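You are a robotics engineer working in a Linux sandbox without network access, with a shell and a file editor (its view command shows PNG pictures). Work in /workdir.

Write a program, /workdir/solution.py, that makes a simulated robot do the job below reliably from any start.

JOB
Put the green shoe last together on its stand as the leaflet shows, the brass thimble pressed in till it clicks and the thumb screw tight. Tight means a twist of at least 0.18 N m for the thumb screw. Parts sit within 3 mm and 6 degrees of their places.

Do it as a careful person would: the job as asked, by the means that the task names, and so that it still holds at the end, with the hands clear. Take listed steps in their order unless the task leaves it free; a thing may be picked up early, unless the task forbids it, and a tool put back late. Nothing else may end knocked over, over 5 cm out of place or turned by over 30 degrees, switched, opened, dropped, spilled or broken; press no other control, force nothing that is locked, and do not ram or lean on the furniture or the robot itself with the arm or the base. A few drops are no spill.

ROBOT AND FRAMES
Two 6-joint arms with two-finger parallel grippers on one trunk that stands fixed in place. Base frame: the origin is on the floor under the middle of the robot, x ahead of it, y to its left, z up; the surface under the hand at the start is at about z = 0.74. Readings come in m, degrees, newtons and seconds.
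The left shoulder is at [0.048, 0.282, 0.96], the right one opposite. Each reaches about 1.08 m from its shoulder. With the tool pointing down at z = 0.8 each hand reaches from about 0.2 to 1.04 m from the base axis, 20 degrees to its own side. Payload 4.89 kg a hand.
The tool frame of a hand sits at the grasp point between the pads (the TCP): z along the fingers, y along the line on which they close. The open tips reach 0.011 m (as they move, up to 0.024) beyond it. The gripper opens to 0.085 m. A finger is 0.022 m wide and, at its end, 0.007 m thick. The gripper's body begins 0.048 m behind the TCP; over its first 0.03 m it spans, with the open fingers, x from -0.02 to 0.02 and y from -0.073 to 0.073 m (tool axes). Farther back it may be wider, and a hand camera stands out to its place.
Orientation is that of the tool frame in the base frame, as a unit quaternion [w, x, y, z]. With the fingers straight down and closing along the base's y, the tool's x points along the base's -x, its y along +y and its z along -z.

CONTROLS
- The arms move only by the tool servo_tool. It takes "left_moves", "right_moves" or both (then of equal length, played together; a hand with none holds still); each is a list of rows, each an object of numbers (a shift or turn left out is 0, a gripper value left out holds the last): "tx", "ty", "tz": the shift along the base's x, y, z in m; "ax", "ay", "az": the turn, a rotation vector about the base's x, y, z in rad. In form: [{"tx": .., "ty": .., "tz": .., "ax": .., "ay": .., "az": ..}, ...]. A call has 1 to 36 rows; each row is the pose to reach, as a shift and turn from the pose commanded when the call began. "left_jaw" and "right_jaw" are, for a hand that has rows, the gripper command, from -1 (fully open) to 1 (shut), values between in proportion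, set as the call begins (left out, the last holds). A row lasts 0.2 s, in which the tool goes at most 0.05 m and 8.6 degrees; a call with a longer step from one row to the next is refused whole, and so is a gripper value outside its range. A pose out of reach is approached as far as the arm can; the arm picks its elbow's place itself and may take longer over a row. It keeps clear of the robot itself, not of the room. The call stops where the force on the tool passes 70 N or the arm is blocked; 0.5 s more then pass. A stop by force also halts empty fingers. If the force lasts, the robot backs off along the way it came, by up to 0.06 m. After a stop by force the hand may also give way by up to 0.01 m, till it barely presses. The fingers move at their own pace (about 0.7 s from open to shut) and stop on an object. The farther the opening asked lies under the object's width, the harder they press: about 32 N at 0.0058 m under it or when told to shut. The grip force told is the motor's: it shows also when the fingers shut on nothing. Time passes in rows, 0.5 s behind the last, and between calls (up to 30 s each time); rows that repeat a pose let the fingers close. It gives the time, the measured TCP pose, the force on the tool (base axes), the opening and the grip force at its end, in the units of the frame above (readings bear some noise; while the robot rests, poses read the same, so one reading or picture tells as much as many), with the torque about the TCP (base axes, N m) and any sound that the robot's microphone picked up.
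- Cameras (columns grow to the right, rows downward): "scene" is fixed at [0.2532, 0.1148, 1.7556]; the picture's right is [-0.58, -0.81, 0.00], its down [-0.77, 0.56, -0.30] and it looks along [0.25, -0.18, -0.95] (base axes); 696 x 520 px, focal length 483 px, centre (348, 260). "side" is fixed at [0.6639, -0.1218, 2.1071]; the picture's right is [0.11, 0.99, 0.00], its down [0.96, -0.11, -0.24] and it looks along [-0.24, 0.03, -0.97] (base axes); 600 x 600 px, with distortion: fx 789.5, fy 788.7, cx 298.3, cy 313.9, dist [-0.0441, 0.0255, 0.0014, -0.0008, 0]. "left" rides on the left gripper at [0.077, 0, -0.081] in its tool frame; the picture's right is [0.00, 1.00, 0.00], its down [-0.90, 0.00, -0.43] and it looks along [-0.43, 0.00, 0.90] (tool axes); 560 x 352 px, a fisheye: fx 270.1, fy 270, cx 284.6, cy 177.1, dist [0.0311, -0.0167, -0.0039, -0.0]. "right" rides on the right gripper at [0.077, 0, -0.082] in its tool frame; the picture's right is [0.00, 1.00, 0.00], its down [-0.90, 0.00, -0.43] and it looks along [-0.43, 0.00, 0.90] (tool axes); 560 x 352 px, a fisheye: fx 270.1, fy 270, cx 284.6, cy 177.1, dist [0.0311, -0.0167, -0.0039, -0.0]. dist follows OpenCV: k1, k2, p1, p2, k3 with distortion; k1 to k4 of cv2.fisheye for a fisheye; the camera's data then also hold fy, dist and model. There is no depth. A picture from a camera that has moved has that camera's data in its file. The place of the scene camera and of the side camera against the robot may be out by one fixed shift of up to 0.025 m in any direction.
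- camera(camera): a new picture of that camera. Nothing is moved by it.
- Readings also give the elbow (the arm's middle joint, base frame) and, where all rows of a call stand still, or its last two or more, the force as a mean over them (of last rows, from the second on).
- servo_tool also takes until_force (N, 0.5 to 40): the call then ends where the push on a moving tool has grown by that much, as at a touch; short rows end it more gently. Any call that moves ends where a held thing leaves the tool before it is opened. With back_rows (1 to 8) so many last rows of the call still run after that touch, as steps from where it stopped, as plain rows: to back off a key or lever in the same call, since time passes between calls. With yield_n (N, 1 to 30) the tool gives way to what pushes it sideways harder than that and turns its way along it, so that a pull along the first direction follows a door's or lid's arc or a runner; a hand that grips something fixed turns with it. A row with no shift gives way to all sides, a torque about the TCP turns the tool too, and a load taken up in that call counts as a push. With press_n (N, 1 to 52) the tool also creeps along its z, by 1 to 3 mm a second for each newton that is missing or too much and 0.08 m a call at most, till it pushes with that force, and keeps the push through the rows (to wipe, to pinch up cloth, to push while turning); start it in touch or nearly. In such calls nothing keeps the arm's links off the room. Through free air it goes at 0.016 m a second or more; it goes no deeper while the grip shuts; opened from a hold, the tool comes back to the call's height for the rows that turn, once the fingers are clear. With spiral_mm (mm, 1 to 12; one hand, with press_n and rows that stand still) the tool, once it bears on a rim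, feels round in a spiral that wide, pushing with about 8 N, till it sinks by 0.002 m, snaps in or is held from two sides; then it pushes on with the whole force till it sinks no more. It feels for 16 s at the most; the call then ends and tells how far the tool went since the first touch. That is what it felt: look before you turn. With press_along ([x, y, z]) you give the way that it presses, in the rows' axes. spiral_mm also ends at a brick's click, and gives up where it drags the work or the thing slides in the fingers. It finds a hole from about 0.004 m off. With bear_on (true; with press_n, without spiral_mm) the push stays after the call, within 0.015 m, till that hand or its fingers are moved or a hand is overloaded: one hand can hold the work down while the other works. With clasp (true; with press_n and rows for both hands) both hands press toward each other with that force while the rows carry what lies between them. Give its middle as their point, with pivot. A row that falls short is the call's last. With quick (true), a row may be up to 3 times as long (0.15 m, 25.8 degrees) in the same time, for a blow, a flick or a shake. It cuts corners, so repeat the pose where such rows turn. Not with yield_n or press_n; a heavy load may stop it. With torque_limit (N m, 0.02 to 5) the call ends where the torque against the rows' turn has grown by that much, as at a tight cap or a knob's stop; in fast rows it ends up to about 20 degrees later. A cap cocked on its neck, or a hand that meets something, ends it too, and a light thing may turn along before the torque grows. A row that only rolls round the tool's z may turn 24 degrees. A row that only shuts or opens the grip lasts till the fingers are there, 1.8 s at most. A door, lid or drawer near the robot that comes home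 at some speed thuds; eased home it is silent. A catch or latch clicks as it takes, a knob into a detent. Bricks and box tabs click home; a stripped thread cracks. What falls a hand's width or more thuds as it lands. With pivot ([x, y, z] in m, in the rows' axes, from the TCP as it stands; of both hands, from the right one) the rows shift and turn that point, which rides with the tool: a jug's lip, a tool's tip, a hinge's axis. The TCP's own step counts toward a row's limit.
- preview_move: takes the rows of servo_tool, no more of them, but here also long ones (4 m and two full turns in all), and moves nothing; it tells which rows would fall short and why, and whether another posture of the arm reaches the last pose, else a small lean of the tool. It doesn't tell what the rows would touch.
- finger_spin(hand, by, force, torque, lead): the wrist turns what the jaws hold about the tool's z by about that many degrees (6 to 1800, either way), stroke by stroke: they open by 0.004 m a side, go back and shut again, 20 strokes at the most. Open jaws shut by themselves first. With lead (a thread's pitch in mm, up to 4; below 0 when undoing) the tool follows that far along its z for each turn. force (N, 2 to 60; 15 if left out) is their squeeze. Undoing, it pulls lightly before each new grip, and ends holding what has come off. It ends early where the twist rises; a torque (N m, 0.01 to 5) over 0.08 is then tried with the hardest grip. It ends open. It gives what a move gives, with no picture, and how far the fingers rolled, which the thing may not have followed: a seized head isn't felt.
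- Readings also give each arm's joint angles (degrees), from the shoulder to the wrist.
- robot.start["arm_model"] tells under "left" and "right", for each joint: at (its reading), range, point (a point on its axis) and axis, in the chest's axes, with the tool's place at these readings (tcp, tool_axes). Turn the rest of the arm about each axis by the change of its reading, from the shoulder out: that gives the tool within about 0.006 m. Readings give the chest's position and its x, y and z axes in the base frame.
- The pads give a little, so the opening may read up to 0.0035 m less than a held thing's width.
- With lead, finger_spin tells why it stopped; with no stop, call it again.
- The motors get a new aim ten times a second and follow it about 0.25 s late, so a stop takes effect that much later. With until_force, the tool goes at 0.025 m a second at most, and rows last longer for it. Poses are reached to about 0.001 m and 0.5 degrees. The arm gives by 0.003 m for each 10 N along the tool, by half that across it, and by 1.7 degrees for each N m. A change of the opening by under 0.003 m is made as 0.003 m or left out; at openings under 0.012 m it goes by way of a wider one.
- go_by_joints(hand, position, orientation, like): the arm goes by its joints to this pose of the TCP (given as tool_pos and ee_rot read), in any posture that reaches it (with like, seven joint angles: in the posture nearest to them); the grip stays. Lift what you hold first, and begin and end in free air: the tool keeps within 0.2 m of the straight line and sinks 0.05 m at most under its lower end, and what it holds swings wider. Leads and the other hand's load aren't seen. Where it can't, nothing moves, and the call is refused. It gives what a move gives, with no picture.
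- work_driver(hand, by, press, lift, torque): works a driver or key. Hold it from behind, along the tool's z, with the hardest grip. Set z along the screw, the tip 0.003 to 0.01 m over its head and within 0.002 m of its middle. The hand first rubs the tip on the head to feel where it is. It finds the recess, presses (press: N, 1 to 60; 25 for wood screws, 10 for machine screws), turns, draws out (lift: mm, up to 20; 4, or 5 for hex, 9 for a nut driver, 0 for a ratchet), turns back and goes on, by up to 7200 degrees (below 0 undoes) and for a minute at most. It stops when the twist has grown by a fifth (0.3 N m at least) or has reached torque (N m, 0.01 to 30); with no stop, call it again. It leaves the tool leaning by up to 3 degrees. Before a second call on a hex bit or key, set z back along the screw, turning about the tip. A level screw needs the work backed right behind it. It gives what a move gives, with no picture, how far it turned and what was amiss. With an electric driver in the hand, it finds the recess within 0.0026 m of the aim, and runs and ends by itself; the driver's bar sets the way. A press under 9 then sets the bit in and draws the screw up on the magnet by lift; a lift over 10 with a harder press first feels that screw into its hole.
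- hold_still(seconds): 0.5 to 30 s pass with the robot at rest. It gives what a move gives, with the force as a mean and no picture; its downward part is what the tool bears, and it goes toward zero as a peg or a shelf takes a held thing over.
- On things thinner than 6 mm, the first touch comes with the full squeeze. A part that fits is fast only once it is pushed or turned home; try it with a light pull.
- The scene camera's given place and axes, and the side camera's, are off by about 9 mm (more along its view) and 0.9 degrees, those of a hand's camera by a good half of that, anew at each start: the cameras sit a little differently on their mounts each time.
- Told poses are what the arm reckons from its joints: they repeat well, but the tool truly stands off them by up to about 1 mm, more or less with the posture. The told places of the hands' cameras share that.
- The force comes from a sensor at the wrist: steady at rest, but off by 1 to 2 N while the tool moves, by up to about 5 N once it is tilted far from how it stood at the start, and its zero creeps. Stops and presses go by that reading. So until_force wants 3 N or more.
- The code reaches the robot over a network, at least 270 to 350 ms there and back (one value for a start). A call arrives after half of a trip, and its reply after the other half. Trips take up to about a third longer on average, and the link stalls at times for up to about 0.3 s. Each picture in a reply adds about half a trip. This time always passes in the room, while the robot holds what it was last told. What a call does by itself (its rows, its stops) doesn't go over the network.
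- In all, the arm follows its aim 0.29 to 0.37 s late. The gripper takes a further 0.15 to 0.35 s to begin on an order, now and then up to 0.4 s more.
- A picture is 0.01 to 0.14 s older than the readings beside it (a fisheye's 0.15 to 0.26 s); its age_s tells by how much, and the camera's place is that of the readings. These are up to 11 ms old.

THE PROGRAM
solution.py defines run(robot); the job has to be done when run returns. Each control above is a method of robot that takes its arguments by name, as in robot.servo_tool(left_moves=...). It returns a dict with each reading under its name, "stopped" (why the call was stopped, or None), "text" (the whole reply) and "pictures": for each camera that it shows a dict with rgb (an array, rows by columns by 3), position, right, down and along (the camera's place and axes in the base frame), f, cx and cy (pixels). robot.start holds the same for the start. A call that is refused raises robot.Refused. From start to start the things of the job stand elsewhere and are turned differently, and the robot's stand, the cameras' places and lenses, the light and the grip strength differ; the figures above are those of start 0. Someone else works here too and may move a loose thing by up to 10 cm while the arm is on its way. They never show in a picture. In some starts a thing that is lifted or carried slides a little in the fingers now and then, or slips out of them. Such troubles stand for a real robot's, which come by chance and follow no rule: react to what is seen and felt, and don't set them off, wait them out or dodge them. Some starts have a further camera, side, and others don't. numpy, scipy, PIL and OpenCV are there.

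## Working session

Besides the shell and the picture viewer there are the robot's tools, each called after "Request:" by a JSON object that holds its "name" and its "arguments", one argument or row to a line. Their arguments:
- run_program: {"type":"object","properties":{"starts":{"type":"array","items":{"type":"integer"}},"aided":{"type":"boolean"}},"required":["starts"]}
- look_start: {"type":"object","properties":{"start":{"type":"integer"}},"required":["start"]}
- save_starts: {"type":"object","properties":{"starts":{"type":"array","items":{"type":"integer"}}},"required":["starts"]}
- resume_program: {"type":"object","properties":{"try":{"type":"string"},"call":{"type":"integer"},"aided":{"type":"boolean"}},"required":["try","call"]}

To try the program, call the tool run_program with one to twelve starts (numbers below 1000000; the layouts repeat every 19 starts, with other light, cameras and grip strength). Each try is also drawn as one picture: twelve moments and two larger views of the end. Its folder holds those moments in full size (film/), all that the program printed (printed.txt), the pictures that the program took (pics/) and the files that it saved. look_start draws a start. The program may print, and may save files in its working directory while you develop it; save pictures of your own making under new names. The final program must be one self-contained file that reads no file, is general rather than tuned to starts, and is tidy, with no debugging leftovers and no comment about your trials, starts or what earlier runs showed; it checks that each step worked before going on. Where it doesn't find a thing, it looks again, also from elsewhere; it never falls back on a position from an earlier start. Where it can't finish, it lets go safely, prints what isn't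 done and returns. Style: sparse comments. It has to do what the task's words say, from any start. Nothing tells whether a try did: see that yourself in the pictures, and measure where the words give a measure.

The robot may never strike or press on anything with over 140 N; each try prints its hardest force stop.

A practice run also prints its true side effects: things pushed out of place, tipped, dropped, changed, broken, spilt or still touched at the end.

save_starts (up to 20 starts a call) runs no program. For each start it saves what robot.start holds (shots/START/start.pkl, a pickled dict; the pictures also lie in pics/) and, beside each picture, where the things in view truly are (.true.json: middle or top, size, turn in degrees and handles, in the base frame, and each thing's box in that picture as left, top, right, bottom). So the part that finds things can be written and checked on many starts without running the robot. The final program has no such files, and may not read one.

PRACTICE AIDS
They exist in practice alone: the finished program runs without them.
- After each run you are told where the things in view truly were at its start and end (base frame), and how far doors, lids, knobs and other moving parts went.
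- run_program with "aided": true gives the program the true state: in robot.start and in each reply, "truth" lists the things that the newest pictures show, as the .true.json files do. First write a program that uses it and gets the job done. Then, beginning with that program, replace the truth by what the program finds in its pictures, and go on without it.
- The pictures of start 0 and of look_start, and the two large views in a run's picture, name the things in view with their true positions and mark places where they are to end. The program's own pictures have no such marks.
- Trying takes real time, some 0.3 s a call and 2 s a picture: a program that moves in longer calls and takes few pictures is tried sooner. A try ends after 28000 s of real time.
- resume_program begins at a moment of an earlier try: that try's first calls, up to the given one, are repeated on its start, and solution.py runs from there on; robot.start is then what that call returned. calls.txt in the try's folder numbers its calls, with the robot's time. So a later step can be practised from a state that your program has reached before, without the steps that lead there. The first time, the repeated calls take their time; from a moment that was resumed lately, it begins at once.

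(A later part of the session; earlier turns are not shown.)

```bash
cd /workdir/dev; cat src/g_job.py
```

```text
# ---------------------------------------------------------------- the job

# Where the finger tips go on a green part (mm), the hand's turn on it, its width there, and how far it slides home.
Grip = namedtuple("Grip", "point turn width way", defaults=[0])
GRIPS = {FOREPART: Grip((-1.3, 32.5, 6), 90, 0.080, 0.016), HEEL: Grip((1, -70.7, 36), 0, 0.0775, 0.034),
         INSTEP: Grip((3.8, -9, 35.5), 90, 0.046, 0.012)}
WAISTS = {FOREPART: Grip((4, -14, 20), 90, 0.053), HEEL: Grip((0, -64, 25), 90, 0.052)}
# The part that takes a pin, its head's middle, width and offset on the pads, its shaft's length and how deep it is put.
Pin = namedtuple("Pin", "part head width aside length depth")
PINS = {THIMBLE: Pin(HEEL, 0.0045, 0.020, 0.0045, 0.026, 0.014), SCREW: Pin(INSTEP, 0.0115, 0.026, 0.002, 0.033, 0.029)}
# How each thing may shift (mm) and turn (degrees) between the pads, in the hand's axes.
SLIDES = {FOREPART: (0.7, 0.4, 5, 1, 6, 1), HEEL: (0.7, 0.3, 5, 0.5, 3, 0.3), INSTEP: (0.3, 0.3, 5, 0.5, 3, 0.5)}
SURE = {FOREPART: 0.65, HEEL: 0.65, INSTEP: 0.65, THIMBLE: 0.5, SCREW: 0.33}
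SURVEYS = ([(0.62, -0.38), (0.62, -0.12), (0.62, 0.12), (0.40, 0.12), (0.40, -0.12), (0.40, -0.38)],
           [(0.56, -0.39), (0.56, -0.2), (0.56, 0.0), (0.56, 0.22), (0.36, 0.22), (0.36, 0.0), (0.36, -0.26)])
CALIBRATION_VIEWS = [(0, 0, 0), (-80, -15, 0.04), (-80, 15, -0.04), (0, -20, 0), (80, 15, 0.04), (80, -15, -0.04)]
HOVER_Z = 0.845
TWISTS = (0.26, 0.26, 0.26, 0.26, 0.22, 0.22)     # lower in the end, in case the pads slide on the head
MOST_TROUBLES = 16


def facing(yaw):
    """Of the two hand yaws that close along one line, the one that keeps the camera off the leaflet."""
    return (yaw + 90) % 180 - 90


def aim(point, distance, yaw, pitch):
    """Hand pose that puts the camera at that distance from the point, looking at it."""
    hand = tool((0, 0, 0), yaw, pitch)
    return frame(point - carry(hand, (0.077 - 0.43 * distance, 0, -0.082 + 0.903 * distance))) @ hand


def grasp_pose(grip, pose, flip=0):
    tips = carry(pose, np.array(grip.point) * MM)
    return tool(tips + reach(grip.width) * UP, facing(heading(pose[:3, 0]) + grip.turn) + flip)


def slanted_grasp(shape, pose):
    """Takes a lying pin by its head at a slant, so that the hand can stand it up."""
    pin, slant = PINS[shape], tool((0, 0, 0), shape.yaw(pose), -40)
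    return frame(carry(pose, pin.head * UP) - carry(slant, (-pin.aside, 0, reach(pin.width) - 0.0055))) @ slant


def hover(shape, pose):
    turn = GRIPS[shape].turn if shape in GRIPS else 0
    return tool((*shape.spot(pose)[:2], HOVER_Z), facing(shape.yaw(pose) + turn))


def rests_on_table(shape, pose):
    low = carry(pose, shape.skin)[:, 2].min() - TABLE_Z
    return abs(low) < 0.004 and abs(degrees_off(pose[2, 2]) - degrees_off(shape.rest[2, 2])) < 8


class Job:
    def __init__(self, robot):
        self.robot, self.arm, self.camera = robot, Arm(robot, "right"), Camera()
        self.overview, self.first_surveys = [], {}
        self.stand = self.leaflet = self.room = None
        self.front = self.wall = -np.inf
        self.placed, self.astray = {}, {}
        self.load = self.grip = None
        self.clicked = self.tight = self.centred = False
        self.failed_grasps = []

    # ------------------------------------------------------------ getting about and looking

    def look(self):
        picture = self.robot.camera(camera="right")["pictures"]["right"]
        return View(self.camera, picture, self.arm.pose, self.arm.gap, self.stand)

    def top(self):
        """Height of the tallest thing but the leaflet."""
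        tops = [carry(pose, shape.skin)[:, 2].max() for shape, pose in self.placed.items()]
        return max([0.83 if self.astray else 0.8, *tops])

    def clear_height(self, hand):
        return hand[2, 3] + self.top() + 0.03 - carry(hand, hand_points(0))[:, 2].min()

    def carrying_height(self, hand):
        points = carry(hand, np.r_[hand_points(self.arm.gap), carry(self.grip, self.load.skin)])
        bare, cluttered = (TABLE_Z, BLOCK_Z) if self.load in PINS else (TABLE_Z + 0.015, self.top())
        under = np.where(self.room(points) < 0.016, cluttered, bare)
        under[off_stand(self.stand, points) < 0.016] = self.top()
        return hand[2, 3] + (under - points[:, 2]).max() + 0.014

    def route(self, target, step):
        """The way to a target: clear of the wall, and sideways only on the robot's side of the stand's middle."""
        start, limit = self.arm.pose, 0.42 if self.stand is None else self.stand[0, 3] - 0.02
        corners = [start, *(frame((min(limit - pose[0, 3], 0), 0, 0)) @ pose for pose in (start, target)), target]
        way = self.arm.through(corners, step)
        return [start, *(frame((0, max(-self.wall_room(pose), 0), 0)) @ pose for pose in way)]

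    def travel(self, target, gap=None):
        """Up, across and down with the empty hand."""
        shift, way = difference(target, self.arm.pose), []
        if norm(shift[:2]) > 0.03 or norm(shift[3:]) > 30 * DEG:
            way = self.route(target, 0.038)
            height = max(map(self.clear_height, way))
            way = [at_height(pose, max(pose[2, 3], height)) for pose in way]
        self.arm.move(*way, target, gap=gap)

    def convey(self, target):
        """Carries the load no higher than what lies under it asks for, so that it can't fall far."""
        way = self.route(target, 0.02)
        needs, rows = np.array([self.carrying_height(pose) for pose in way]), np.arange(len(way))
        heights = (needs - 0.018 * np.abs(rows[:, None] - rows)).max(1)
        self.arm.move(*map(at_height, way, heights), target, step=0.028)

    def wall_room(self, hand):
        return carry(hand, WRIST)[1] - WRIST_ROOM - self.wall

    def has_room(self, hand):
        return (self.wall_room(hand) >= 0 and self.leaflet(carry(hand, hand_points(0.08))).max() < 0
                and norm((carry(hand, WRIST) - OTHER_SHOULDER)[:2]) > 0.25)

    def can_go(self, hand):
        return self.has_room(hand) and self.arm.can_reach(hand)

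    def rise(self):
        hand = self.arm.pose
        top = at_height(hand, max(self.clear_height(hand), hand[2, 3]))
        self.arm.follow(self.arm.path(hand, top, 0.015) + [top])

    def make_room(self):
        left = Arm(self.robot, "left")
        for arm in (left, self.arm):
            x, y, z = arm.pose[:3, 3]
            arm.move(tool((x - 0.04, y, max(z, 1.06))), gap=0.085)
        left.move(tool((0.4, 0.55, 1.06)))

    def survey(self, pattern=0):
        if self.arm.pose[2, 3] < 1.03:
            self.travel(tool((0.40, -0.3, 1.045), 0, -10), gap=0.085)
        views = []
        for x, y in SURVEYS[pattern]:
            self.arm.move(tool((x, y, 1.045), 0, -10))
            views.append(self.look())
        for view, earlier in zip(views, self.first_surveys.setdefault(pattern, views)):
            view.earlier = earlier
        self.overview = views

    def look_around(self, point):
        views = []
        for yaw, pitch in ((-80, -15), (-60, 18), (0, 20), (60, 18), (80, -15)):
            for hand in (aim(point, 0.24, yaw, pitch), aim(point, 0.24, yaw, 0)):
                rightmost = hand[1, 3] - self.wall_room(hand) + MM
                hand[:2, 3] = np.clip(hand[:2, 3], (0.28, rightmost), (self.stand[0, 3] + 0.05, 0.3))
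                if self.can_go(hand):
                    with suppress(OutOfReach):
                        self.travel(hand, gap=0.085)
                    views.append(self.look())
                    break
        return views

    def calibrate(self):
        """Finds the stand and corrects the camera's mount on its white line."""
        self.camera.table_colour = table_colour(self.overview, (WORK_AREA[0], (0.18, 0.35)))
        for _, guess in search(STAND, self.overview, WORK_AREA)[:2]:
            views = []
            for yaw, pitch, along in CALIBRATION_VIEWS:
                self.arm.move(aim(carry(guess, (0, along, 0)), 0.25, yaw, pitch))
                views.append(self.look())
            turns = [fit_white_line(views[:1], guess @ about("z", turn)) for turn in (0, 180)]
            stand, share = fit_white_line(views, max(turns, key=lambda t: t[1])[0], calibrate=True)
            if share > 0.7:
                self.stand, _ = fit_white_line(views + self.overview, stand, calibrate=True)
                self.front, self.wall = table_edges(self.overview)
                self.leaflet = leaflet_map(self.overview, self.stand)
                return
            self.camera.mount = np.eye(4)
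        raise Trouble("the stand wasn't found")

    def beside(self, shape):
        return [(other, pose) for other, pose in self.placed.items() if other is not shape]

    def inspect(self):
        """Measures the green parts on the stand, looking along the last from both ends."""
        views, along = [], facing(STAND.yaw(self.stand))
        for yaw in sorted((along - 90, along + 90), key=lambda yaw: abs(yaw - tool_yaw(self.arm.pose))):
            self.travel(aim(carry(self.stand, (0, 0, 0.03)), 0.21, yaw, 0), gap=0.085)
            views.append(self.look())
        stand, share = fit(STAND, views, self.stand, (3, 3, 2, 0.2, 0.2, 2), beside=self.beside(STAND))
        if share < 0.5:
            raise Trouble("the stand has moved")
        self.stand = level((*stand[:2, 3], self.stand[2, 3]), STAND.yaw(stand))
        for part in GRIPS:
            if part in self.placed and not (part is INSTEP and SCREW in self.placed):
                pose, share = refit(part, views, self.placed[part], (3, 3, 1, 0.3, 0.3, 3), beside=self.beside(part))
                if share > 0.45:
                    self.placed[part] = pose
                elif not self.astray:
                    self.astray[part] = carry(self.placed.pop(part), part.middle)
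                    raise Trouble(f"the {part.name} isn't in its place")

    def seat(self, shape):
        """Where a thing belongs, given the parts that are in place."""
        if shape in PINS:
            part = PINS[shape].part
            x, y, _ = carry(self.placed[part], np.array(part.holes[0][1]) * MM)
            return frame((x, y, self.stand[2, 3] + TOP * MM + 0.0008))
        base = self.stand if shape is FOREPART else self.placed[FOREPART]
        x, y, _ = carry(base, (0, 0.0003 * (shape is HEEL), 0))
        return level((x, y, self.stand[2, 3] + 0.0008), heading(base[:3, 0]))

    # ------------------------------------------------------------ finding things

    def look_closely(self, shape, guess):
        """Views from right above the thing, or from around it where the hand can't get there."""
        hand, views = hover(shape, guess), []
        if not self.can_go(hand):
            return self.look_around(shape.spot(guess))
        for turn in (np.copysign(60, tool_yaw(hand)), 0) if shape in PINS else (0,):
            self.travel(hand @ about("z", turn), gap=0.075)
            views.append(self.look())
        return views

    def close_look(self, shape, guess):
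        """Follows a guess until the shape is seen from close by: its pose and the views, or None."""
        for _ in range(3):
            spot = shape.spot(guess)
            views = self.on_free_table(spot) and self.look_closely(shape, guess)
            if not views:
                return None
            guess, sure = locate(shape, views, spot, 0.05 if shape is SCREW else 0.12)
            if sure < SURE[shape]:
                return None
            if norm(shape.spot(guess) - spot) < 0.015:
                return guess, views
        return None

    def margin(self, point):
        """How far a point lies inside the table's edges and before the leaflet, whose drawings look like the parts."""
        return min(-self.leaflet(on_table(point)), point[0] - self.front, point[1] - self.wall)

    def on_free_table(self, spot):
        return self.margin(spot) > 0.007 and off_stand(self.stand, spot) > 0

    def find_resting(self, shape):
        guesses = [pose for _, pose in search(shape, self.overview, WORK_AREA) if self.on_free_table(shape.spot(pose))]
        for guess in guesses[:4]:
            if shape is SCREW:
                guess, sure = locate(shape, self.look_around(shape.spot(guess)), shape.spot(guess), 0.03)
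                if sure < 0.25:
                    continue
            found = self.close_look(shape, guess)
            if found:
                return found
        return None

    def other_parts(self, shape):
        """What is in place, and the loose parts that a green one might be mistaken for."""
        loose = [other for other in GRIPS if shape in GRIPS and other is not shape and other not in self.placed]
        finds = [(other, find) for other in loose for find in search(other, self.overview, WORK_AREA)[:1]]
        return self.beside(shape) + [(other, pose) for other, (score, pose) in finds if score > 0.72]

    def examine(self, shape, points):
        """Looks for a thing in any attitude at these points: its pose and the views, or None."""
        best, others = (max(0.7 * SURE[shape], 0.3), None, None), self.other_parts(shape)
        for point in points:
            views = self.look_around(point)
            if len(views) > 1:
                pose, sure = identify(shape, views, point, self.seat(shape), others)
                if sure > best[0] and self.margin(shape.spot(pose)) > 0.004:
                    best = sure, pose, views
            if best[0] > 0.55:
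                break
        _, pose, views = best
        return views and (rests_on_table(shape, pose) and self.close_look(shape, pose) or (pose, views))

    def find_astray(self, shape):
        moved = shape in self.astray
        near, spread = (self.astray[shape], 0.18) if moved else (self.stand[:3, 3], 0.25)
        points = stray_points(shape, self.overview, WORK_AREA, near, spread, self.other_parts(shape), moved)
        return self.examine(shape, [point for point in points if self.margin(point) > -0.005][:3])

    def find(self, shape):
        """The thing's pose and the views that show it."""
        ways = self.find_resting, self.find_astray
        for way in ways[::-1] if shape in self.astray else ways:
            found = way(shape)
            if found:
                return found
        raise Trouble(f"the {shape.name} wasn't found")

    # ------------------------------------------------------------ taking up and putting down

    def reach_for(self, shape, hand, width, slack=0.005):
        """Comes down on a thing among others, and closes on it."""
        self.failed_grasps.append(hand)
        back = hand @ BACK
        self.travel(at_height(back, max(back[2, 3], self.clear_height(back))), gap=min(width + 0.012, 0.085))
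        if self.arm.feel(back, 6, 0.005):
            raise Trouble(f"something is in the way to the {shape.name}")
        self.close_on(shape, hand, width, slack)

    def close_on(self, shape, hand, width, slack=0.005):
        if self.arm.feel(hand, 6):
            raise Trouble(f"something is in the way to the {shape.name}")
        self.arm.jaws(0)
        if self.arm.empty or not width - slack < self.arm.gap < width + 0.005:
            self.arm.jaws(width + 0.012)
            raise Trouble(f"the fingers missed the {shape.name}")
        self.failed_grasps.clear()

    def is_untried(self, hand):
        steps = (difference(hand, other) for other in self.failed_grasps)
        return all(norm(step[:3]) > 0.012 or norm(step[3:]) > 18 * DEG for step in steps)

    def check_load(self):
        if self.arm.empty:
            raise Trouble(f"the {self.load.name} slipped out of the fingers")

    def lift(self, shape, pose):
        self.astray.pop(shape, None)
        self.load, self.grip = shape, inv(self.arm.pose) @ pose
        self.arm.move(raised(self.arm.pose, 0.015), step=0.005)
        self.check_load()

    def let_go(self):
        self.arm.jaws(min(self.arm.gap + 0.013, 0.085))
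        self.load = None
        self.arm.move(self.arm.pose @ frame((0, 0, -0.035)), step=0.012)
        self.rise()

    def free_lane(self, spot, enough):
        """The nearest strip of table with enough room for a thing and the slanting hand behind it."""
        xs, ys = np.arange(self.front + 0.1, self.stand[0, 3] + 0.01, 0.02), np.arange(self.wall + 0.24, 0.15, 0.02)
        lanes = [level((x, y, TABLE_Z), yaw) for x, y, yaw in box(xs, ys, (90, 55, 125, -55, -90))]
        strip = np.outer(np.linspace(-0.01, 0.08, 6), (1, 0, 0))
        lanes.sort(key=lambda lane: 0.05 * norm((lane[:3, 3] - spot)[:2]) - min(*self.room(carry(lane, strip)), enough))
        for lane in lanes:
            slant, upright = (lane @ tool((ahead, 0, 0.03), 0, pitch) for ahead, pitch in ((0.04, -45), (0, 0)))
            hands = slant @ BACK, slant, upright
            if abs(wrist_turn(slant)) < 135 and all(map(self.has_room, hands)) and self.arm.can_reach(*hands):
                return Laying(lane, self.has_room)
        raise Trouble("there is no room on the table")

    def put_down(self, laying):
        """Lays the load in the lane and returns its pose as it was let go."""
        shape, (hand, _) = self.load, laying.best(self.load, self.grip, self.arm.gap)
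        self.convey(raised(hand, 0.015))
        self.arm.feel(raised(hand, -0.002), 4, 0.002)
        self.check_load()
        self.astray[shape] = shape.spot(hand @ self.grip)
        self.let_go()
        return hand @ self.grip

    def lay_out(self, shape, pose, heights, enough):
        """Takes up a thing however it lies and lays it on bare table as it should lie."""
        laying = self.free_lane(shape.spot(pose), enough)
        options = [(hand, width) for _, hand, width in grasps(shape, pose, heights, laying)
                   if self.wall_room(hand @ BACK) > 0 and self.is_untried(hand)]
        for hand, width in options[:60]:
            if self.arm.can_reach(hand @ BACK, hand):
                self.reach_for(shape, hand, width, slack=width)
                self.lift(shape, pose)
                return self.put_down(laying)
        self.failed_grasps.clear()
        raise Trouble(f"the {shape.name} can't be grasped")

    def handy_grasp(self, shape, pose, heights):
        """The grasp from which a thing can go straight to its place, if it lies so."""
        if shape in GRIPS:
            hand = grasp_pose(GRIPS[shape], pose)
            if abs(wrist_turn(self.seat(shape) @ inv(pose) @ hand)) > 160:
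                hand = grasp_pose(GRIPS[shape], pose, 180)
            free = crowding(hand, GRIPS[shape].width, heights) < 100
        else:
            hand = slanted_grasp(shape, pose)
            free = crowding(hand, PINS[shape].width, heights) < 5 and abs(wrist_turn(hand)) < 150
        handy = free and rests_on_table(shape, pose) and self.is_untried(hand) and self.has_room(hand @ BACK)
        return hand if handy and self.arm.can_reach(hand @ BACK, hand) else None

    def is_seated(self, shape, pose):
        seat = self.seat(shape)
        miss = carry(pose, shape.middle) - carry(seat, shape.middle)
        if shape in PINS:
            return norm(miss[:2]) < 0.004 and abs(miss[2]) < 0.02 and pose[2, 2] > np.cos(12 * DEG)
        turn = difference(pose, seat)[3:] / DEG
        return (norm(miss[:2]) < (0.007 if shape is FOREPART else 0.0025) and abs(miss[2]) < 0.0025
                and norm(turn[:2]) < 3 and abs(turn[2]) < 6)

    def fetch(self, shape):
        """Takes a thing up, ready to go to its place. False if it turns out to be there already."""
        pose, views = self.find(shape)
        if self.is_seated(shape, pose):
            self.astray.pop(shape, None)
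            self.placed[shape] = pose
            return False
        for enough in (0.06 if shape in PINS else 0.08, 0.08, 0.09, 0.1):
            self.room = room_map(views + self.overview, (shape, pose), self.front)
            views += best_views(self.overview, shape.spot(pose), 3)
            heights = height_map(shape, pose, views, self.stand, self.beside(shape), self.leaflet)
            hand = self.handy_grasp(shape, pose, heights)
            if hand is not None:
                self.failed_grasps.append(hand)
                (self.take_pin if shape in PINS else self.take_part)(shape, pose, hand)
                return True
            laid = self.lay_out(shape, pose, heights, enough)
            found = (self.close_look(shape, shape.resting(shape.spot(laid), shape.yaw(laid)))
                     or self.examine(shape, [carry(laid, shape.middle)]))
            if not found:
                raise Trouble(f"the {shape.name} didn't stay as it was laid")
            pose, views = found
        raise Trouble(f"the {shape.name} doesn't lie handy")

    # ------------------------------------------------------------ the green parts

    def watch_load(self):
        """Keeps track of a part that slides or swings in the fingers."""
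        self.check_load()
        view = self.look()
        contact = view.hand @ frame((0, 0, reach(view.gap) - 0.003))
        pose, share = refit(self.load, [view], view.hand @ self.grip, SLIDES[self.load], contact)
        if share < 0.35:
            raise Trouble(f"the {self.load.name} sits askew in the fingers")
        self.grip = inv(view.hand) @ pose

    def take_part(self, shape, pose, hand):
        self.travel(at_height(hand, HOVER_Z), gap=GRIPS[shape].width + 0.018)
        self.close_on(shape, hand, GRIPS[shape].width)
        self.lift(shape, fit(shape, [self.look()], pose, (2, 2, 0.1, 0.2, 0.2, 3))[0])
        self.arm.move(raised(hand, 0.03), step=0.015)
        self.watch_load()

    def height_over(self, seat):
        return (carry(self.arm.pose @ self.grip, self.load.skin) - carry(seat, self.load.skin))[:, 2].max()

    def lower_home(self, seat):
        """Lowers the held part till it bears, feeling round if it catches; True if it got all the way down."""
        for feel_round in (False, True, False):
            if feel_round:
                self.arm.press(10, spiral_mm=3)
            else:
                self.arm.feel(raised(self.arm.pose, -self.height_over(seat) - 0.004), 6, 0.002)
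            self.watch_load()
            if self.height_over(seat) < 0.003:
                return True
        return False

    def fit_part(self, shape):
        if self.fetch(shape):
            seat = self.seat(shape)
            # The instep block comes down a little toward the toe, to pass the heel's front edge.
            way_in = seat @ frame((0, 0.002 * (shape is INSTEP), 0))
            self.convey(raised(way_in @ inv(self.grip), 0.042))
            for _ in range(2):
                self.watch_load()
                if not self.arm.feel(raised(way_in @ inv(self.grip), GRIPS[shape].way + 0.004), 6):
                    self.arm.settle(raised(seat @ inv(self.grip), GRIPS[shape].way + 0.002))
                if self.lower_home(seat):
                    break
                self.arm.move(raised(self.arm.pose, 0.04 - (self.arm.pose @ self.grip - seat)[2, 3]), step=0.005)
            else:
                raise Trouble(f"the {shape.name} didn't go home")
            self.placed[shape] = seat
            self.let_go()
        self.inspect()
        if shape is INSTEP:
            self.survey()

    def misfit(self, shape):
        """How far the ends of a part lie off their places."""
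        ends = shape.pieces[[0, -1]].mean(1)
        return norm((carry(self.placed[shape], ends) - carry(self.stand, ends))[:, :2], axis=1).max()

    def centre_last(self):
        """Shifts the last back onto the white line: tightening the screw tends to turn it."""
        self.inspect()
        for _ in range(4):
            shape = max(FOREPART, HEEL, key=self.misfit)
            if self.misfit(shape) < 0.0015:
                break
            hand, home = (grasp_pose(WAISTS[shape], pose) for pose in (self.placed[shape], self.stand))
            turn = wrap(shape.yaw(self.stand) - shape.yaw(self.placed[shape]))
            home = tool((*home[:2, 3], hand[2, 3]), tool_yaw(hand) + turn)
            self.travel(raised(hand, 0.07), gap=0.072)
            self.close_on(shape, hand, WAISTS[shape].width)
            self.arm.feel(home, 12, 0.001)
            self.let_go()
            self.placed[shape] = self.stand.copy()
            self.inspect()
        if max(map(self.misfit, (FOREPART, HEEL))) > 0.0028:
            raise Trouble("the last lies off the white line")
        self.centred = True

    # ------------------------------------------------------------ thimble and screw

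    def take_pin(self, shape, pose, hand):
        width = PINS[shape].width
        self.travel(raised(hand @ frame((0, 0, -0.03)), 0.02), gap=width + 0.014)
        self.arm.move(hand @ frame((0, 0, -0.02)))
        self.close_on(shape, hand, width)
        self.lift(shape, pose)
        self.grip[1, 3] = 0

    def set_pin(self, shape):
        if shape in self.placed or not self.fetch(shape):
            return
        seat, pin = self.seat(shape), PINS[shape]
        slant = tool((0, 0, 0), 0, -np.arctan2(self.grip[0, 2], -self.grip[2, 2]) / DEG)
        entry = frame(seat[:3, 3] + pin.length * UP - carry(slant, self.grip[:3, 3])) @ slant
        self.convey(raised(entry, 0.015))
        self.check_load()
        self.arm.settle(raised(entry, 0.002))
        self.arm.feel(raised(entry, -pin.depth), 4, 0.002)
        for options in ({}, {"spiral_mm": 4}):
            if self.arm.pose[2, 3] > entry[2, 3] - 0.006:
                self.arm.press(8, **options)
        self.check_load()
        # A pin that has swung between the pads sinks too, beside the hole, and pushes the hand aside.
        went = difference(self.arm.pose, entry)
        if went[2] > -0.006 or norm(went[:2]) > 0.0035:
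            raise Trouble(f"the {shape.name} didn't find its hole")
        self.placed[shape] = seat
        self.let_go()

    def head_height(self, shape):
        """Feels for the pin's head with shut fingers and stays on it."""
        mouth = self.seat(shape)[:3, 3]
        self.travel(tool(mouth + 0.07 * UP), gap=0)
        if not self.arm.feel(tool(mouth + (0.004 + reach(0)) * UP), 4, 0.002):
            self.astray[shape] = self.placed.pop(shape)[:3, 3]
            raise Trouble(f"the {shape.name} isn't in its hole")
        return self.arm.pose[2, 3] - reach(0) - mouth[2]

    def press_thimble(self):
        self.set_pin(THIMBLE)
        self.head_height(THIMBLE)
        for force in (12, 20, 28, 36, 44):
            self.arm.press(force, 8)
            if any(sound in self.arm.reply["text"].partition("heard")[2] for sound in ("snap", "click")):
                break
        else:
            if self.arm.pose[2, 3] - reach(0) - self.seat(THIMBLE)[2, 3] > 0.0086:
                raise Trouble("the thimble didn't click")
        self.clicked = True
        self.rise()
        self.inspect()

    def tighten_screw(self):
        self.set_pin(SCREW)
        mouth = self.seat(SCREW)[:3, 3]
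        for twist in TWISTS:
            height = self.head_height(SCREW)
            self.arm.move(tool(mouth + 0.06 * UP), gap=0.04)
            self.close_on(SCREW, tool(mouth + (height - 0.011 + reach(0.026)) * UP), 0.026)
            self.arm.reply = spin = self.robot.finger_spin(hand="right", by=1200, lead=1, torque=twist)
            self.rise()
            if "rose to the torque" in spin["text"]:
                break
        else:
            raise Trouble("the thumb screw doesn't get tight")
        height = self.head_height(SCREW)
        self.rise()
        if height > 0.018:
            raise Trouble("the thumb screw is jammed")
        self.tight = True

    # ------------------------------------------------------------ the whole

    def steps_left(self):
        steps = [(self.stand is not None, "stand found", self.calibrate),
                 *((part in self.placed, f"{part.name} in its place", partial(self.fit_part, part)) for part in GRIPS),
                 (self.clicked, "thimble pressed in", self.press_thimble),
                 (self.tight, "thumb screw tight", self.tighten_screw),
                 (self.centred, "last centred on the stand", self.centre_last)]
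        return {name: step for done, name, step in steps if not done}

    def free_hand(self):
        shape = self.load
        if shape and self.arm.empty:
            self.load, self.astray[shape] = None, self.arm.pose[:3, 3]
            self.arm.jaws(0.04 if shape in PINS else 0.085)
        if self.load:
            self.put_down(self.free_lane(self.arm.pose[:3, 3], 0.08))
        self.rise()

    def work(self, troubles):
        if not self.overview:
            self.make_room()
            self.survey(1)
        self.free_hand()
        self.survey(troubles % 2)
        if self.placed:
            self.inspect()
        while steps := self.steps_left():
            next(iter(steps.values()))()

    def withdraw(self):
        with suppress(Trouble, self.robot.Refused):
            self.free_hand()
        if self.load:
            self.arm.feel(at_height(self.arm.pose, TABLE_Z), 4)
            self.let_go()
        if self.arm.pose[2, 3] < 1.0:
            self.travel(tool((0.40, -0.3, 1.0)), gap=0.085)


def run(robot):
    job = Job(robot)
    for troubles in range(MOST_TROUBLES):
        try:
            job.work(troubles)
            break
        except (Trouble, robot.Refused) as trouble:
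            print(f"Trouble: {trouble}")
    try:
        job.withdraw()
    except (Trouble, robot.Refused) as trouble:
        print(f"Trouble: {trouble}")
    left = job.steps_left()
    print("Not done: " + ", ".join(left) if left else "The last is put together.")
```

```bash
cd /workdir/dev; cat src/a_geometry.py src/b_shapes.py src/f_arm.py
```

```text
"""Puts the shoe last together on its stand with the right arm, guided by its hand camera.

Poses are 4x4 matrices in the base frame, in metres. The parts share the frame of the last:
origin in the middle of the stand's top, y toward the toe, z up.
"""
from collections import namedtuple
from contextlib import suppress
from dataclasses import dataclass
from functools import cached_property, partial
from itertools import product

import cv2
import numpy as np
from numpy.linalg import inv, norm
from scipy.interpolate import CubicSpline
from scipy.ndimage import gaussian_filter1d, grey_closing, map_coordinates
from scipy.optimize import least_squares
from scipy.spatial.transform import Rotation

MM = 1e-3
DEG = np.pi / 180
TABLE_Z = 0.74
BLOCK_Z = 0.785
STAND_HEIGHT = 0.0195
LEAFLET_LEAN = 0.55
WORK_AREA = (np.array([0.48, -0.2]), np.array([0.32, 0.54]))    # middle and half size
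UP = np.array([0.0, 0.0, 1.0])
SHOULDER, OTHER_SHOULDER = np.array([(0.048, -0.282, 0.96), (0.048, 0.282, 0.96)])


# ---------------------------------------------------------------- poses

def frame(position=(0, 0, 0), rotation=np.eye(3)):
    pose = np.eye(4)
    pose[:3, :3], pose[:3, 3] = rotation, position
    return pose


def in_si(six):
    """Three shifts in mm and three turns in degrees, as metres and radians."""
    return np.multiply(six, np.repeat([MM, DEG], 3))


def nudge(six):
    return frame(six[:3], Rotation.from_rotvec(six[3:]).as_matrix())


def difference(to, start):
    """Shift and rotation vector, in base axes, that lead from one pose to another."""
    turn = Rotation.from_matrix(to[:3, :3] @ start[:3, :3].T).as_rotvec()
    return np.r_[to[:3, 3] - start[:3, 3], turn]


def about(axis, degrees):
    return frame(rotation=Rotation.from_euler(axis, degrees, degrees=True).as_matrix())


def level(position, yaw):
    return frame(position) @ about("z", yaw)


def raised(pose, height):
    return frame(height * UP) @ pose


def at_height(pose, z):
    return raised(pose, z - pose[2, 3])


def on_table(point):
    return np.r_[point[:2], TABLE_Z]


def carry(pose, points):
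    return np.asarray(points) @ pose[:3, :3].T + pose[:3, 3]


def wrap(degrees):
    return (degrees + 180) % 360 - 180


def degrees_off(cosine):
    return np.arccos(np.clip(cosine, -1, 1)) / DEG


def heading(vector):
    return np.arctan2(vector[1], vector[0]) / DEG


def tool(position, yaw=0.0, pitch=0.0):
    """Hand pointing down. At yaw 0 its camera is on the robot's side; pitch swings the tips away from it."""
    return level(position, yaw) @ about("y", 180 - pitch)


def tool_yaw(pose):
    return wrap(heading(pose[:3, 1]) - 90)


def bearing(pose):
    return heading(pose[:3, 3] - SHOULDER)


def wrist_turn(pose):
    """The right arm's last joint, which ends at 175 degrees either way."""
    return wrap(tool_yaw(pose) - bearing(pose))


def reach(gap):
    """How far the finger tips lie beyond the TCP."""
    return 0.0238 - 0.055 * (1 - np.sqrt(1 - ((gap / 2 - 0.005) / 0.057) ** 2))


def box(*axes):
    return np.array(list(product(*axes)), float)


def finger_boxes(gap):
    tip, side = reach(gap), gap / 2
    finger = [box((-0.011, 0.011), (side, side + 0.008), (tip - 0.018, tip)),
              box((-0.011, 0.011), (side, side + 0.016), (tip - 0.038, tip - 0.018)),
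              np.r_[box((-0.0195, 0.0195), (side + 0.002, side + 0.030), (tip - 0.040,)),
                    box((-0.0195, 0.0195), (0.004, 0.045 + 0.66 * side), (-0.075,))]]
    return np.array([piece * (1, sign, 1) for piece in finger for sign in (1, -1)])


# ---------------------------------------------------------------- shapes

# Cross sections of the last in mm: y, left, right, sole, crest, exponent of the superellipse.
SECTIONS = np.array([
    (-110, -2.0, 2.0, 0.3, 48.9, 1.83), (-109, -5.8, 5.6, 0, 53.4, 1.83), (-106.5, -11.3, 10.9, 0, 60.2, 1.84),
    (-102, -17.0, 16.6, 0, 64.3, 1.85), (-96, -22.3, 21.9, 0, 65.3, 1.86), (-88, -26.0, 25.6, 0, 66.0, 1.88),
    (-79, -28.6, 28.1, 0, 66.2, 1.91), (-68, -28.8, 28.7, 0, 66.3, 1.91), (-56, -27.8, 28.9, 0, 67.1, 1.89),
    (-43, -26.0, 29.0, 0, 67.6, 1.87), (-30, -22.7, 29.2, 0, 67.3, 1.86), (-21, -21.6, 29.5, 0, 66.1, 1.89),
    (-12, -22.3, 30.6, 0, 65.5, 1.93), (-4, -23.6, 32.1, 0, 64.7, 1.97), (4, -25.5, 33.8, 0, 59.1, 2.03),
    (12, -28.9, 35.8, 0, 52.8, 2.12), (20, -33.9, 38.0, 0, 47.1, 2.21), (27, -38.0, 39.3, 0, 42.3, 2.29),
    (36, -41.0, 39.8, 0, 37.7, 2.35), (46, -43.0, 39.7, 0, 33.6, 2.41), (56, -43.6, 39.4, 0, 30.9, 2.47),
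    (66, -42.9, 36.6, 0.3, 28.5, 2.53), (76, -41.6, 32.0, 0.9, 25.8, 2.62), (85, -38.9, 26.9, 1.7, 23.5, 2.69),
    (93, -34.8, 20.6, 2.8, 21.5, 2.76), (99, -29.8, 13.9, 4.1, 19.6, 2.81), (104, -23.7, 6.9, 5.1, 17.8, 2.85),
    (107.5, -18.1, 1.3, 5.8, 16.2, 2.88), (109.3, -13.4, -3.6, 6.7, 14.3, 2.89), (110, -10.3, -6.5, 7.8, 12.0, 2.9)])
DECK, TOP = 33.0, 59.6


def section(y, low, high):
    left, right, sole, crest, n = (np.interp(y, SECTIONS[:, 0], column) for column in SECTIONS.T[1:])
    low, high = max(low, sole), min(high, crest - 0.1)
    z = low + (high - low) * np.array([0, 0.06, 0.2, 0.38, 0.55, 0.7, 0.82, 0.91, 0.97, 1])
    half = (1 - ((z - sole) / (crest - sole)) ** n) ** (1 / n) * (right - left - 0.3) / 2
    return np.c_[(left + right) / 2 + np.r_[half, -half], np.full(2 * len(z), y), np.r_[z, z]] * MM


def loft(start, end, low=0.0, high=TOP):
    ys = [start, *(y for y in SECTIONS[:, 0] if start + 2 < y < end - 2 or 100 < abs(y) < 110 and start < y < end), end]
    rings = [section(y, low, high) for y in ys]
    return np.array([np.r_[a, b] for a, b in zip(rings, rings[1:])])


def circle(radius, centre, count=20):
    angle = np.arange(count) * 2 * np.pi / count
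    return (np.c_[radius * np.cos(angle), radius * np.sin(angle), 0 * angle] + centre) * MM


def lathe(*steps):
    return np.array([np.r_[circle(r, (0, 0, low)), circle(r, (0, 0, high))] for r, low, high in steps])


def lying(tilt, height):
    """Rest pose of a turned part, its head toward +x."""
    return frame((0, 0, height * MM)) @ about("y", 90 - tilt)


def white_line(count=200):
    """Points and tangents of the outline that is drawn on the stand."""
    knots = np.r_[SECTIONS[:, [2, 0]], SECTIONS[::-1][:, [1, 0]], SECTIONS[:1, [2, 0]]] * MM
    length = np.r_[0, np.cumsum(norm(np.diff(knots, axis=0), axis=1))]
    spline = CubicSpline(length, np.c_[knots, 0 * length], bc_type="periodic")
    at = np.arange(count) * length[-1] / count
    return spline(at), spline(at, 1)


@dataclass(frozen=True, eq=False)
class Shape:
    name: str
    colour: str
    pieces: np.ndarray      # convex pieces, as corner points
    lie: np.ndarray         # pose when it rests on a top at z = 0
    holes: tuple = ()       # radius and centre in mm
    unsure: tuple = ()      # low and high corner in mm of a region where the pieces miss its outline
    tenon: tuple = ()       # points in mm of what stands out in another colour

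    @cached_property
    def body(self):
        """Points that fill it densely."""
        rings = np.linspace(self.pieces[:, :20], self.pieces[:, 20:], 7)
        inside = np.linspace(rings[..., :10, :], rings[..., 10:, :], 13)
        return np.r_[inside.reshape(-1, 3), np.reshape(self.tenon, (-1, 3)) * MM]

    @cached_property
    def skin(self):
        """Points all over its sides, the most scattered ones first."""
        points = np.linspace(self.pieces[:, :20], self.pieces[:, 20:], 9).reshape(-1, 3)
        chosen, distance = [], norm(points - points.mean(0), axis=1)
        for _ in range(300):
            chosen.append(points[distance.argmax()])
            distance = np.minimum(distance, norm(points - chosen[-1], axis=1))
        return np.array(chosen)

    @cached_property
    def middle(self):
        return (self.pieces.min((0, 1)) + self.pieces.max((0, 1))) / 2

    @cached_property
    def rest(self):
        return frame(carry(self.lie, self.middle) * (-1, -1, 0)) @ self.lie

    def resting(self, position, yaw):
        return level(position, yaw) @ self.rest

    def spot(self, pose):
        return on_table(carry(pose, self.middle))

    def yaw(self, pose):
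        return heading(pose[:3, self.lie[0, :3].argmax()])


STAND = Shape("stand", "slate", box((-0.06, 0.06), (-0.13, 0.13), (-STAND_HEIGHT, 0))[None], frame(STAND_HEIGHT * UP))
FOREPART = Shape("forepart", "green", np.r_[loft(-30.2, 26.3, high=DECK), loft(26.3, 110)], frame(),
                 ((3.2, (2.8, -7.8, DECK)),), ((-12, -40, -1), (18, -27, 70)))
HEEL = Shape("heel", "green", loft(-110, -31.4), frame(),
             ((7.25, (-0.2, -68, TOP)),), ((-21, -40, -1), (21, 0, 45)),
             box(range(-7, 14, 4), (-27, -21), range(2, 32, 4)))
INSTEP = Shape("instep block", "green", loft(-30.8, 25.7, low=DECK) + (0, 0.0008, 0), frame(-DECK * MM * UP),
               ((3.6, (2.8, -7.8, TOP)),))
THIMBLE = Shape("thimble", "brass", lathe((6.8, -26, 0), (10, 0, 9)), lying(7.3, 9.9))
SCREW = Shape("thumb screw", "steel", lathe((2.85, -33, 0), (6, 0, 6), (13, 6, 17)), lying(14.6, 11.1))
# The screw as it looks when it stands on its head, whose rim then mirrors the table.
UPENDED = Shape("thumb screw", "steel", lathe((2.85, -33, 0), (6, 0, 6), (13, 6, 7)),
                frame(0.017 * UP) @ about("y", 180))

STAND_PINS = lathe((4, 0, 16)) + np.array([[(-37, 13, 0)], [(40.5, 5.5, 0)], [(-45.5, 80, 0)], [(36.5, 80, 0)]]) * MM
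PLUGS = {FOREPART: INSTEP, HEEL: THIMBLE, INSTEP: SCREW}


def off_stand(stand, points):
    """How far points lie beside the stand; below 0 over it."""
    return (np.abs(carry(inv(stand), points)[..., :2]) - (0.06, 0.13)).max(-1)


# ---------------------------------------------------------------- the arm

class Trouble(Exception):
    """A step didn't work out."""


class OutOfReach(Trouble):
    """The hand ended short of its aim."""


class Arm:
    def __init__(self, robot, side):
        self.robot, self.side, self.reply = robot, side, robot.start

    def reading(self, name):
        return self.reply[f"{self.side}_{name}"]

    @property
    def pose(self):
        return frame(self.reading("tool_pos"), Rotation.from_quat(np.roll(self.reading("ee_rot"), -1)).as_matrix())

    @property
    def gap(self):
        return self.reading("finger_gap")

    @property
    def empty(self):
        return self.gap < 0.002 or "left the tool" in (self.reply["stopped"] or "")

    def path(self, start, end, step=0.04, turn=7.5):
        """Even steps from start to end, turning the way that the wrist has room for."""
        yaws = [bearing(pose) + wrist_turn(pose) for pose in (start, end)]
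        first, last = (about("z", -yaw) @ frame(rotation=pose[:3, :3]) for yaw, pose in zip(yaws, (start, end)))
        lean, shift = difference(last, first)[3:], (end - start)[:3, 3]
        count = int(max(norm(shift) / step, norm((yaws[1] - yaws[0]) * UP + lean / DEG) / turn)) + 1
        return [level(start[:3, 3] + share * shift, yaws[0] + share * (yaws[1] - yaws[0]))
                @ nudge(np.r_[0, 0, 0, share * lean]) @ first for share in np.arange(1, count + 1) / count]

    def through(self, corners, step):
        return [pose for start, end in zip(corners, corners[1:]) for pose in self.path(start, end, step)]

    def rows(self, poses):
        steps = np.array([difference(pose, self.pose) for pose in poses])
        for last, turn in zip(steps[:, 3:], steps[1:, 3:]):
            if norm(turn - last) > np.pi:
                turn *= 1 - 2 * np.pi / norm(turn)
        names = "tx", "ty", "tz", "ax", "ay", "az"
        return {f"{self.side}_moves": [dict(zip(names, step)) for step in steps.tolist()]}

    def follow(self, poses, gap=None, **options):
        """Plays the poses; True if nothing stopped the hand."""
        if gap is not None:
            options[f"{self.side}_jaw"] = float(np.clip(1 - 2 * gap / 0.085, -1, 1))
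        while poses:
            count = 1
            while count < min(len(poses), 36) and norm(difference(poses[count], self.pose)[3:]) < 130 * DEG:
                count += 1
            self.reply = self.robot.servo_tool(**self.rows(poses[:count]), **options)
            if self.reply["stopped"]:
                return False
            poses = poses[count:]
            if poses:
                poses = self.path(self.pose, poses[0], 0.048, 8.4)[:-1] + poses
        return True

    def move(self, *targets, gap=None, step=0.04):
        """A move through free air."""
        for aims in (targets, targets[-1:]):
            if not self.follow(self.through([self.pose, *aims], step) + [aims[-1]] * 2, gap):
                raise Trouble(f"the hand was stopped: {self.reply['stopped']}")
            miss = difference(aims[-1], self.pose)
            if norm(miss[:3]) < 0.003 and norm(miss[3:]) < 2 * DEG:
                return
            if norm(self.reading("ft_force")) > 8:
                raise Trouble("the hand bears on something")
        raise OutOfReach("the hand can't reach its aim")

    def settle(self, target):
        """Takes out what is left of the error after a move."""
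        self.move(target, step=0.01)
        for _ in range(2):
            if norm(difference(target, self.pose)[:3]) > 0.25 * MM:
                self.move(target)

    def feel(self, target, force=6, step=0.004):
        """A guarded move; True if it ended at a touch."""
        return not self.follow(self.path(self.pose, target, step, 2) + [target], until_force=force)

    def jaws(self, gap):
        self.follow([self.pose] * 6, gap)

    def press(self, force, rows=6, **options):
        self.follow([self.pose] * rows, press_n=force, press_along=[0, 0, -1], **options)

    def can_reach(self, *targets):
        rows = self.rows([*self.path(self.pose, targets[0], 0.2, 45), *targets[1:]])
        return "short" not in self.robot.preview_move(**rows)["text"]
```

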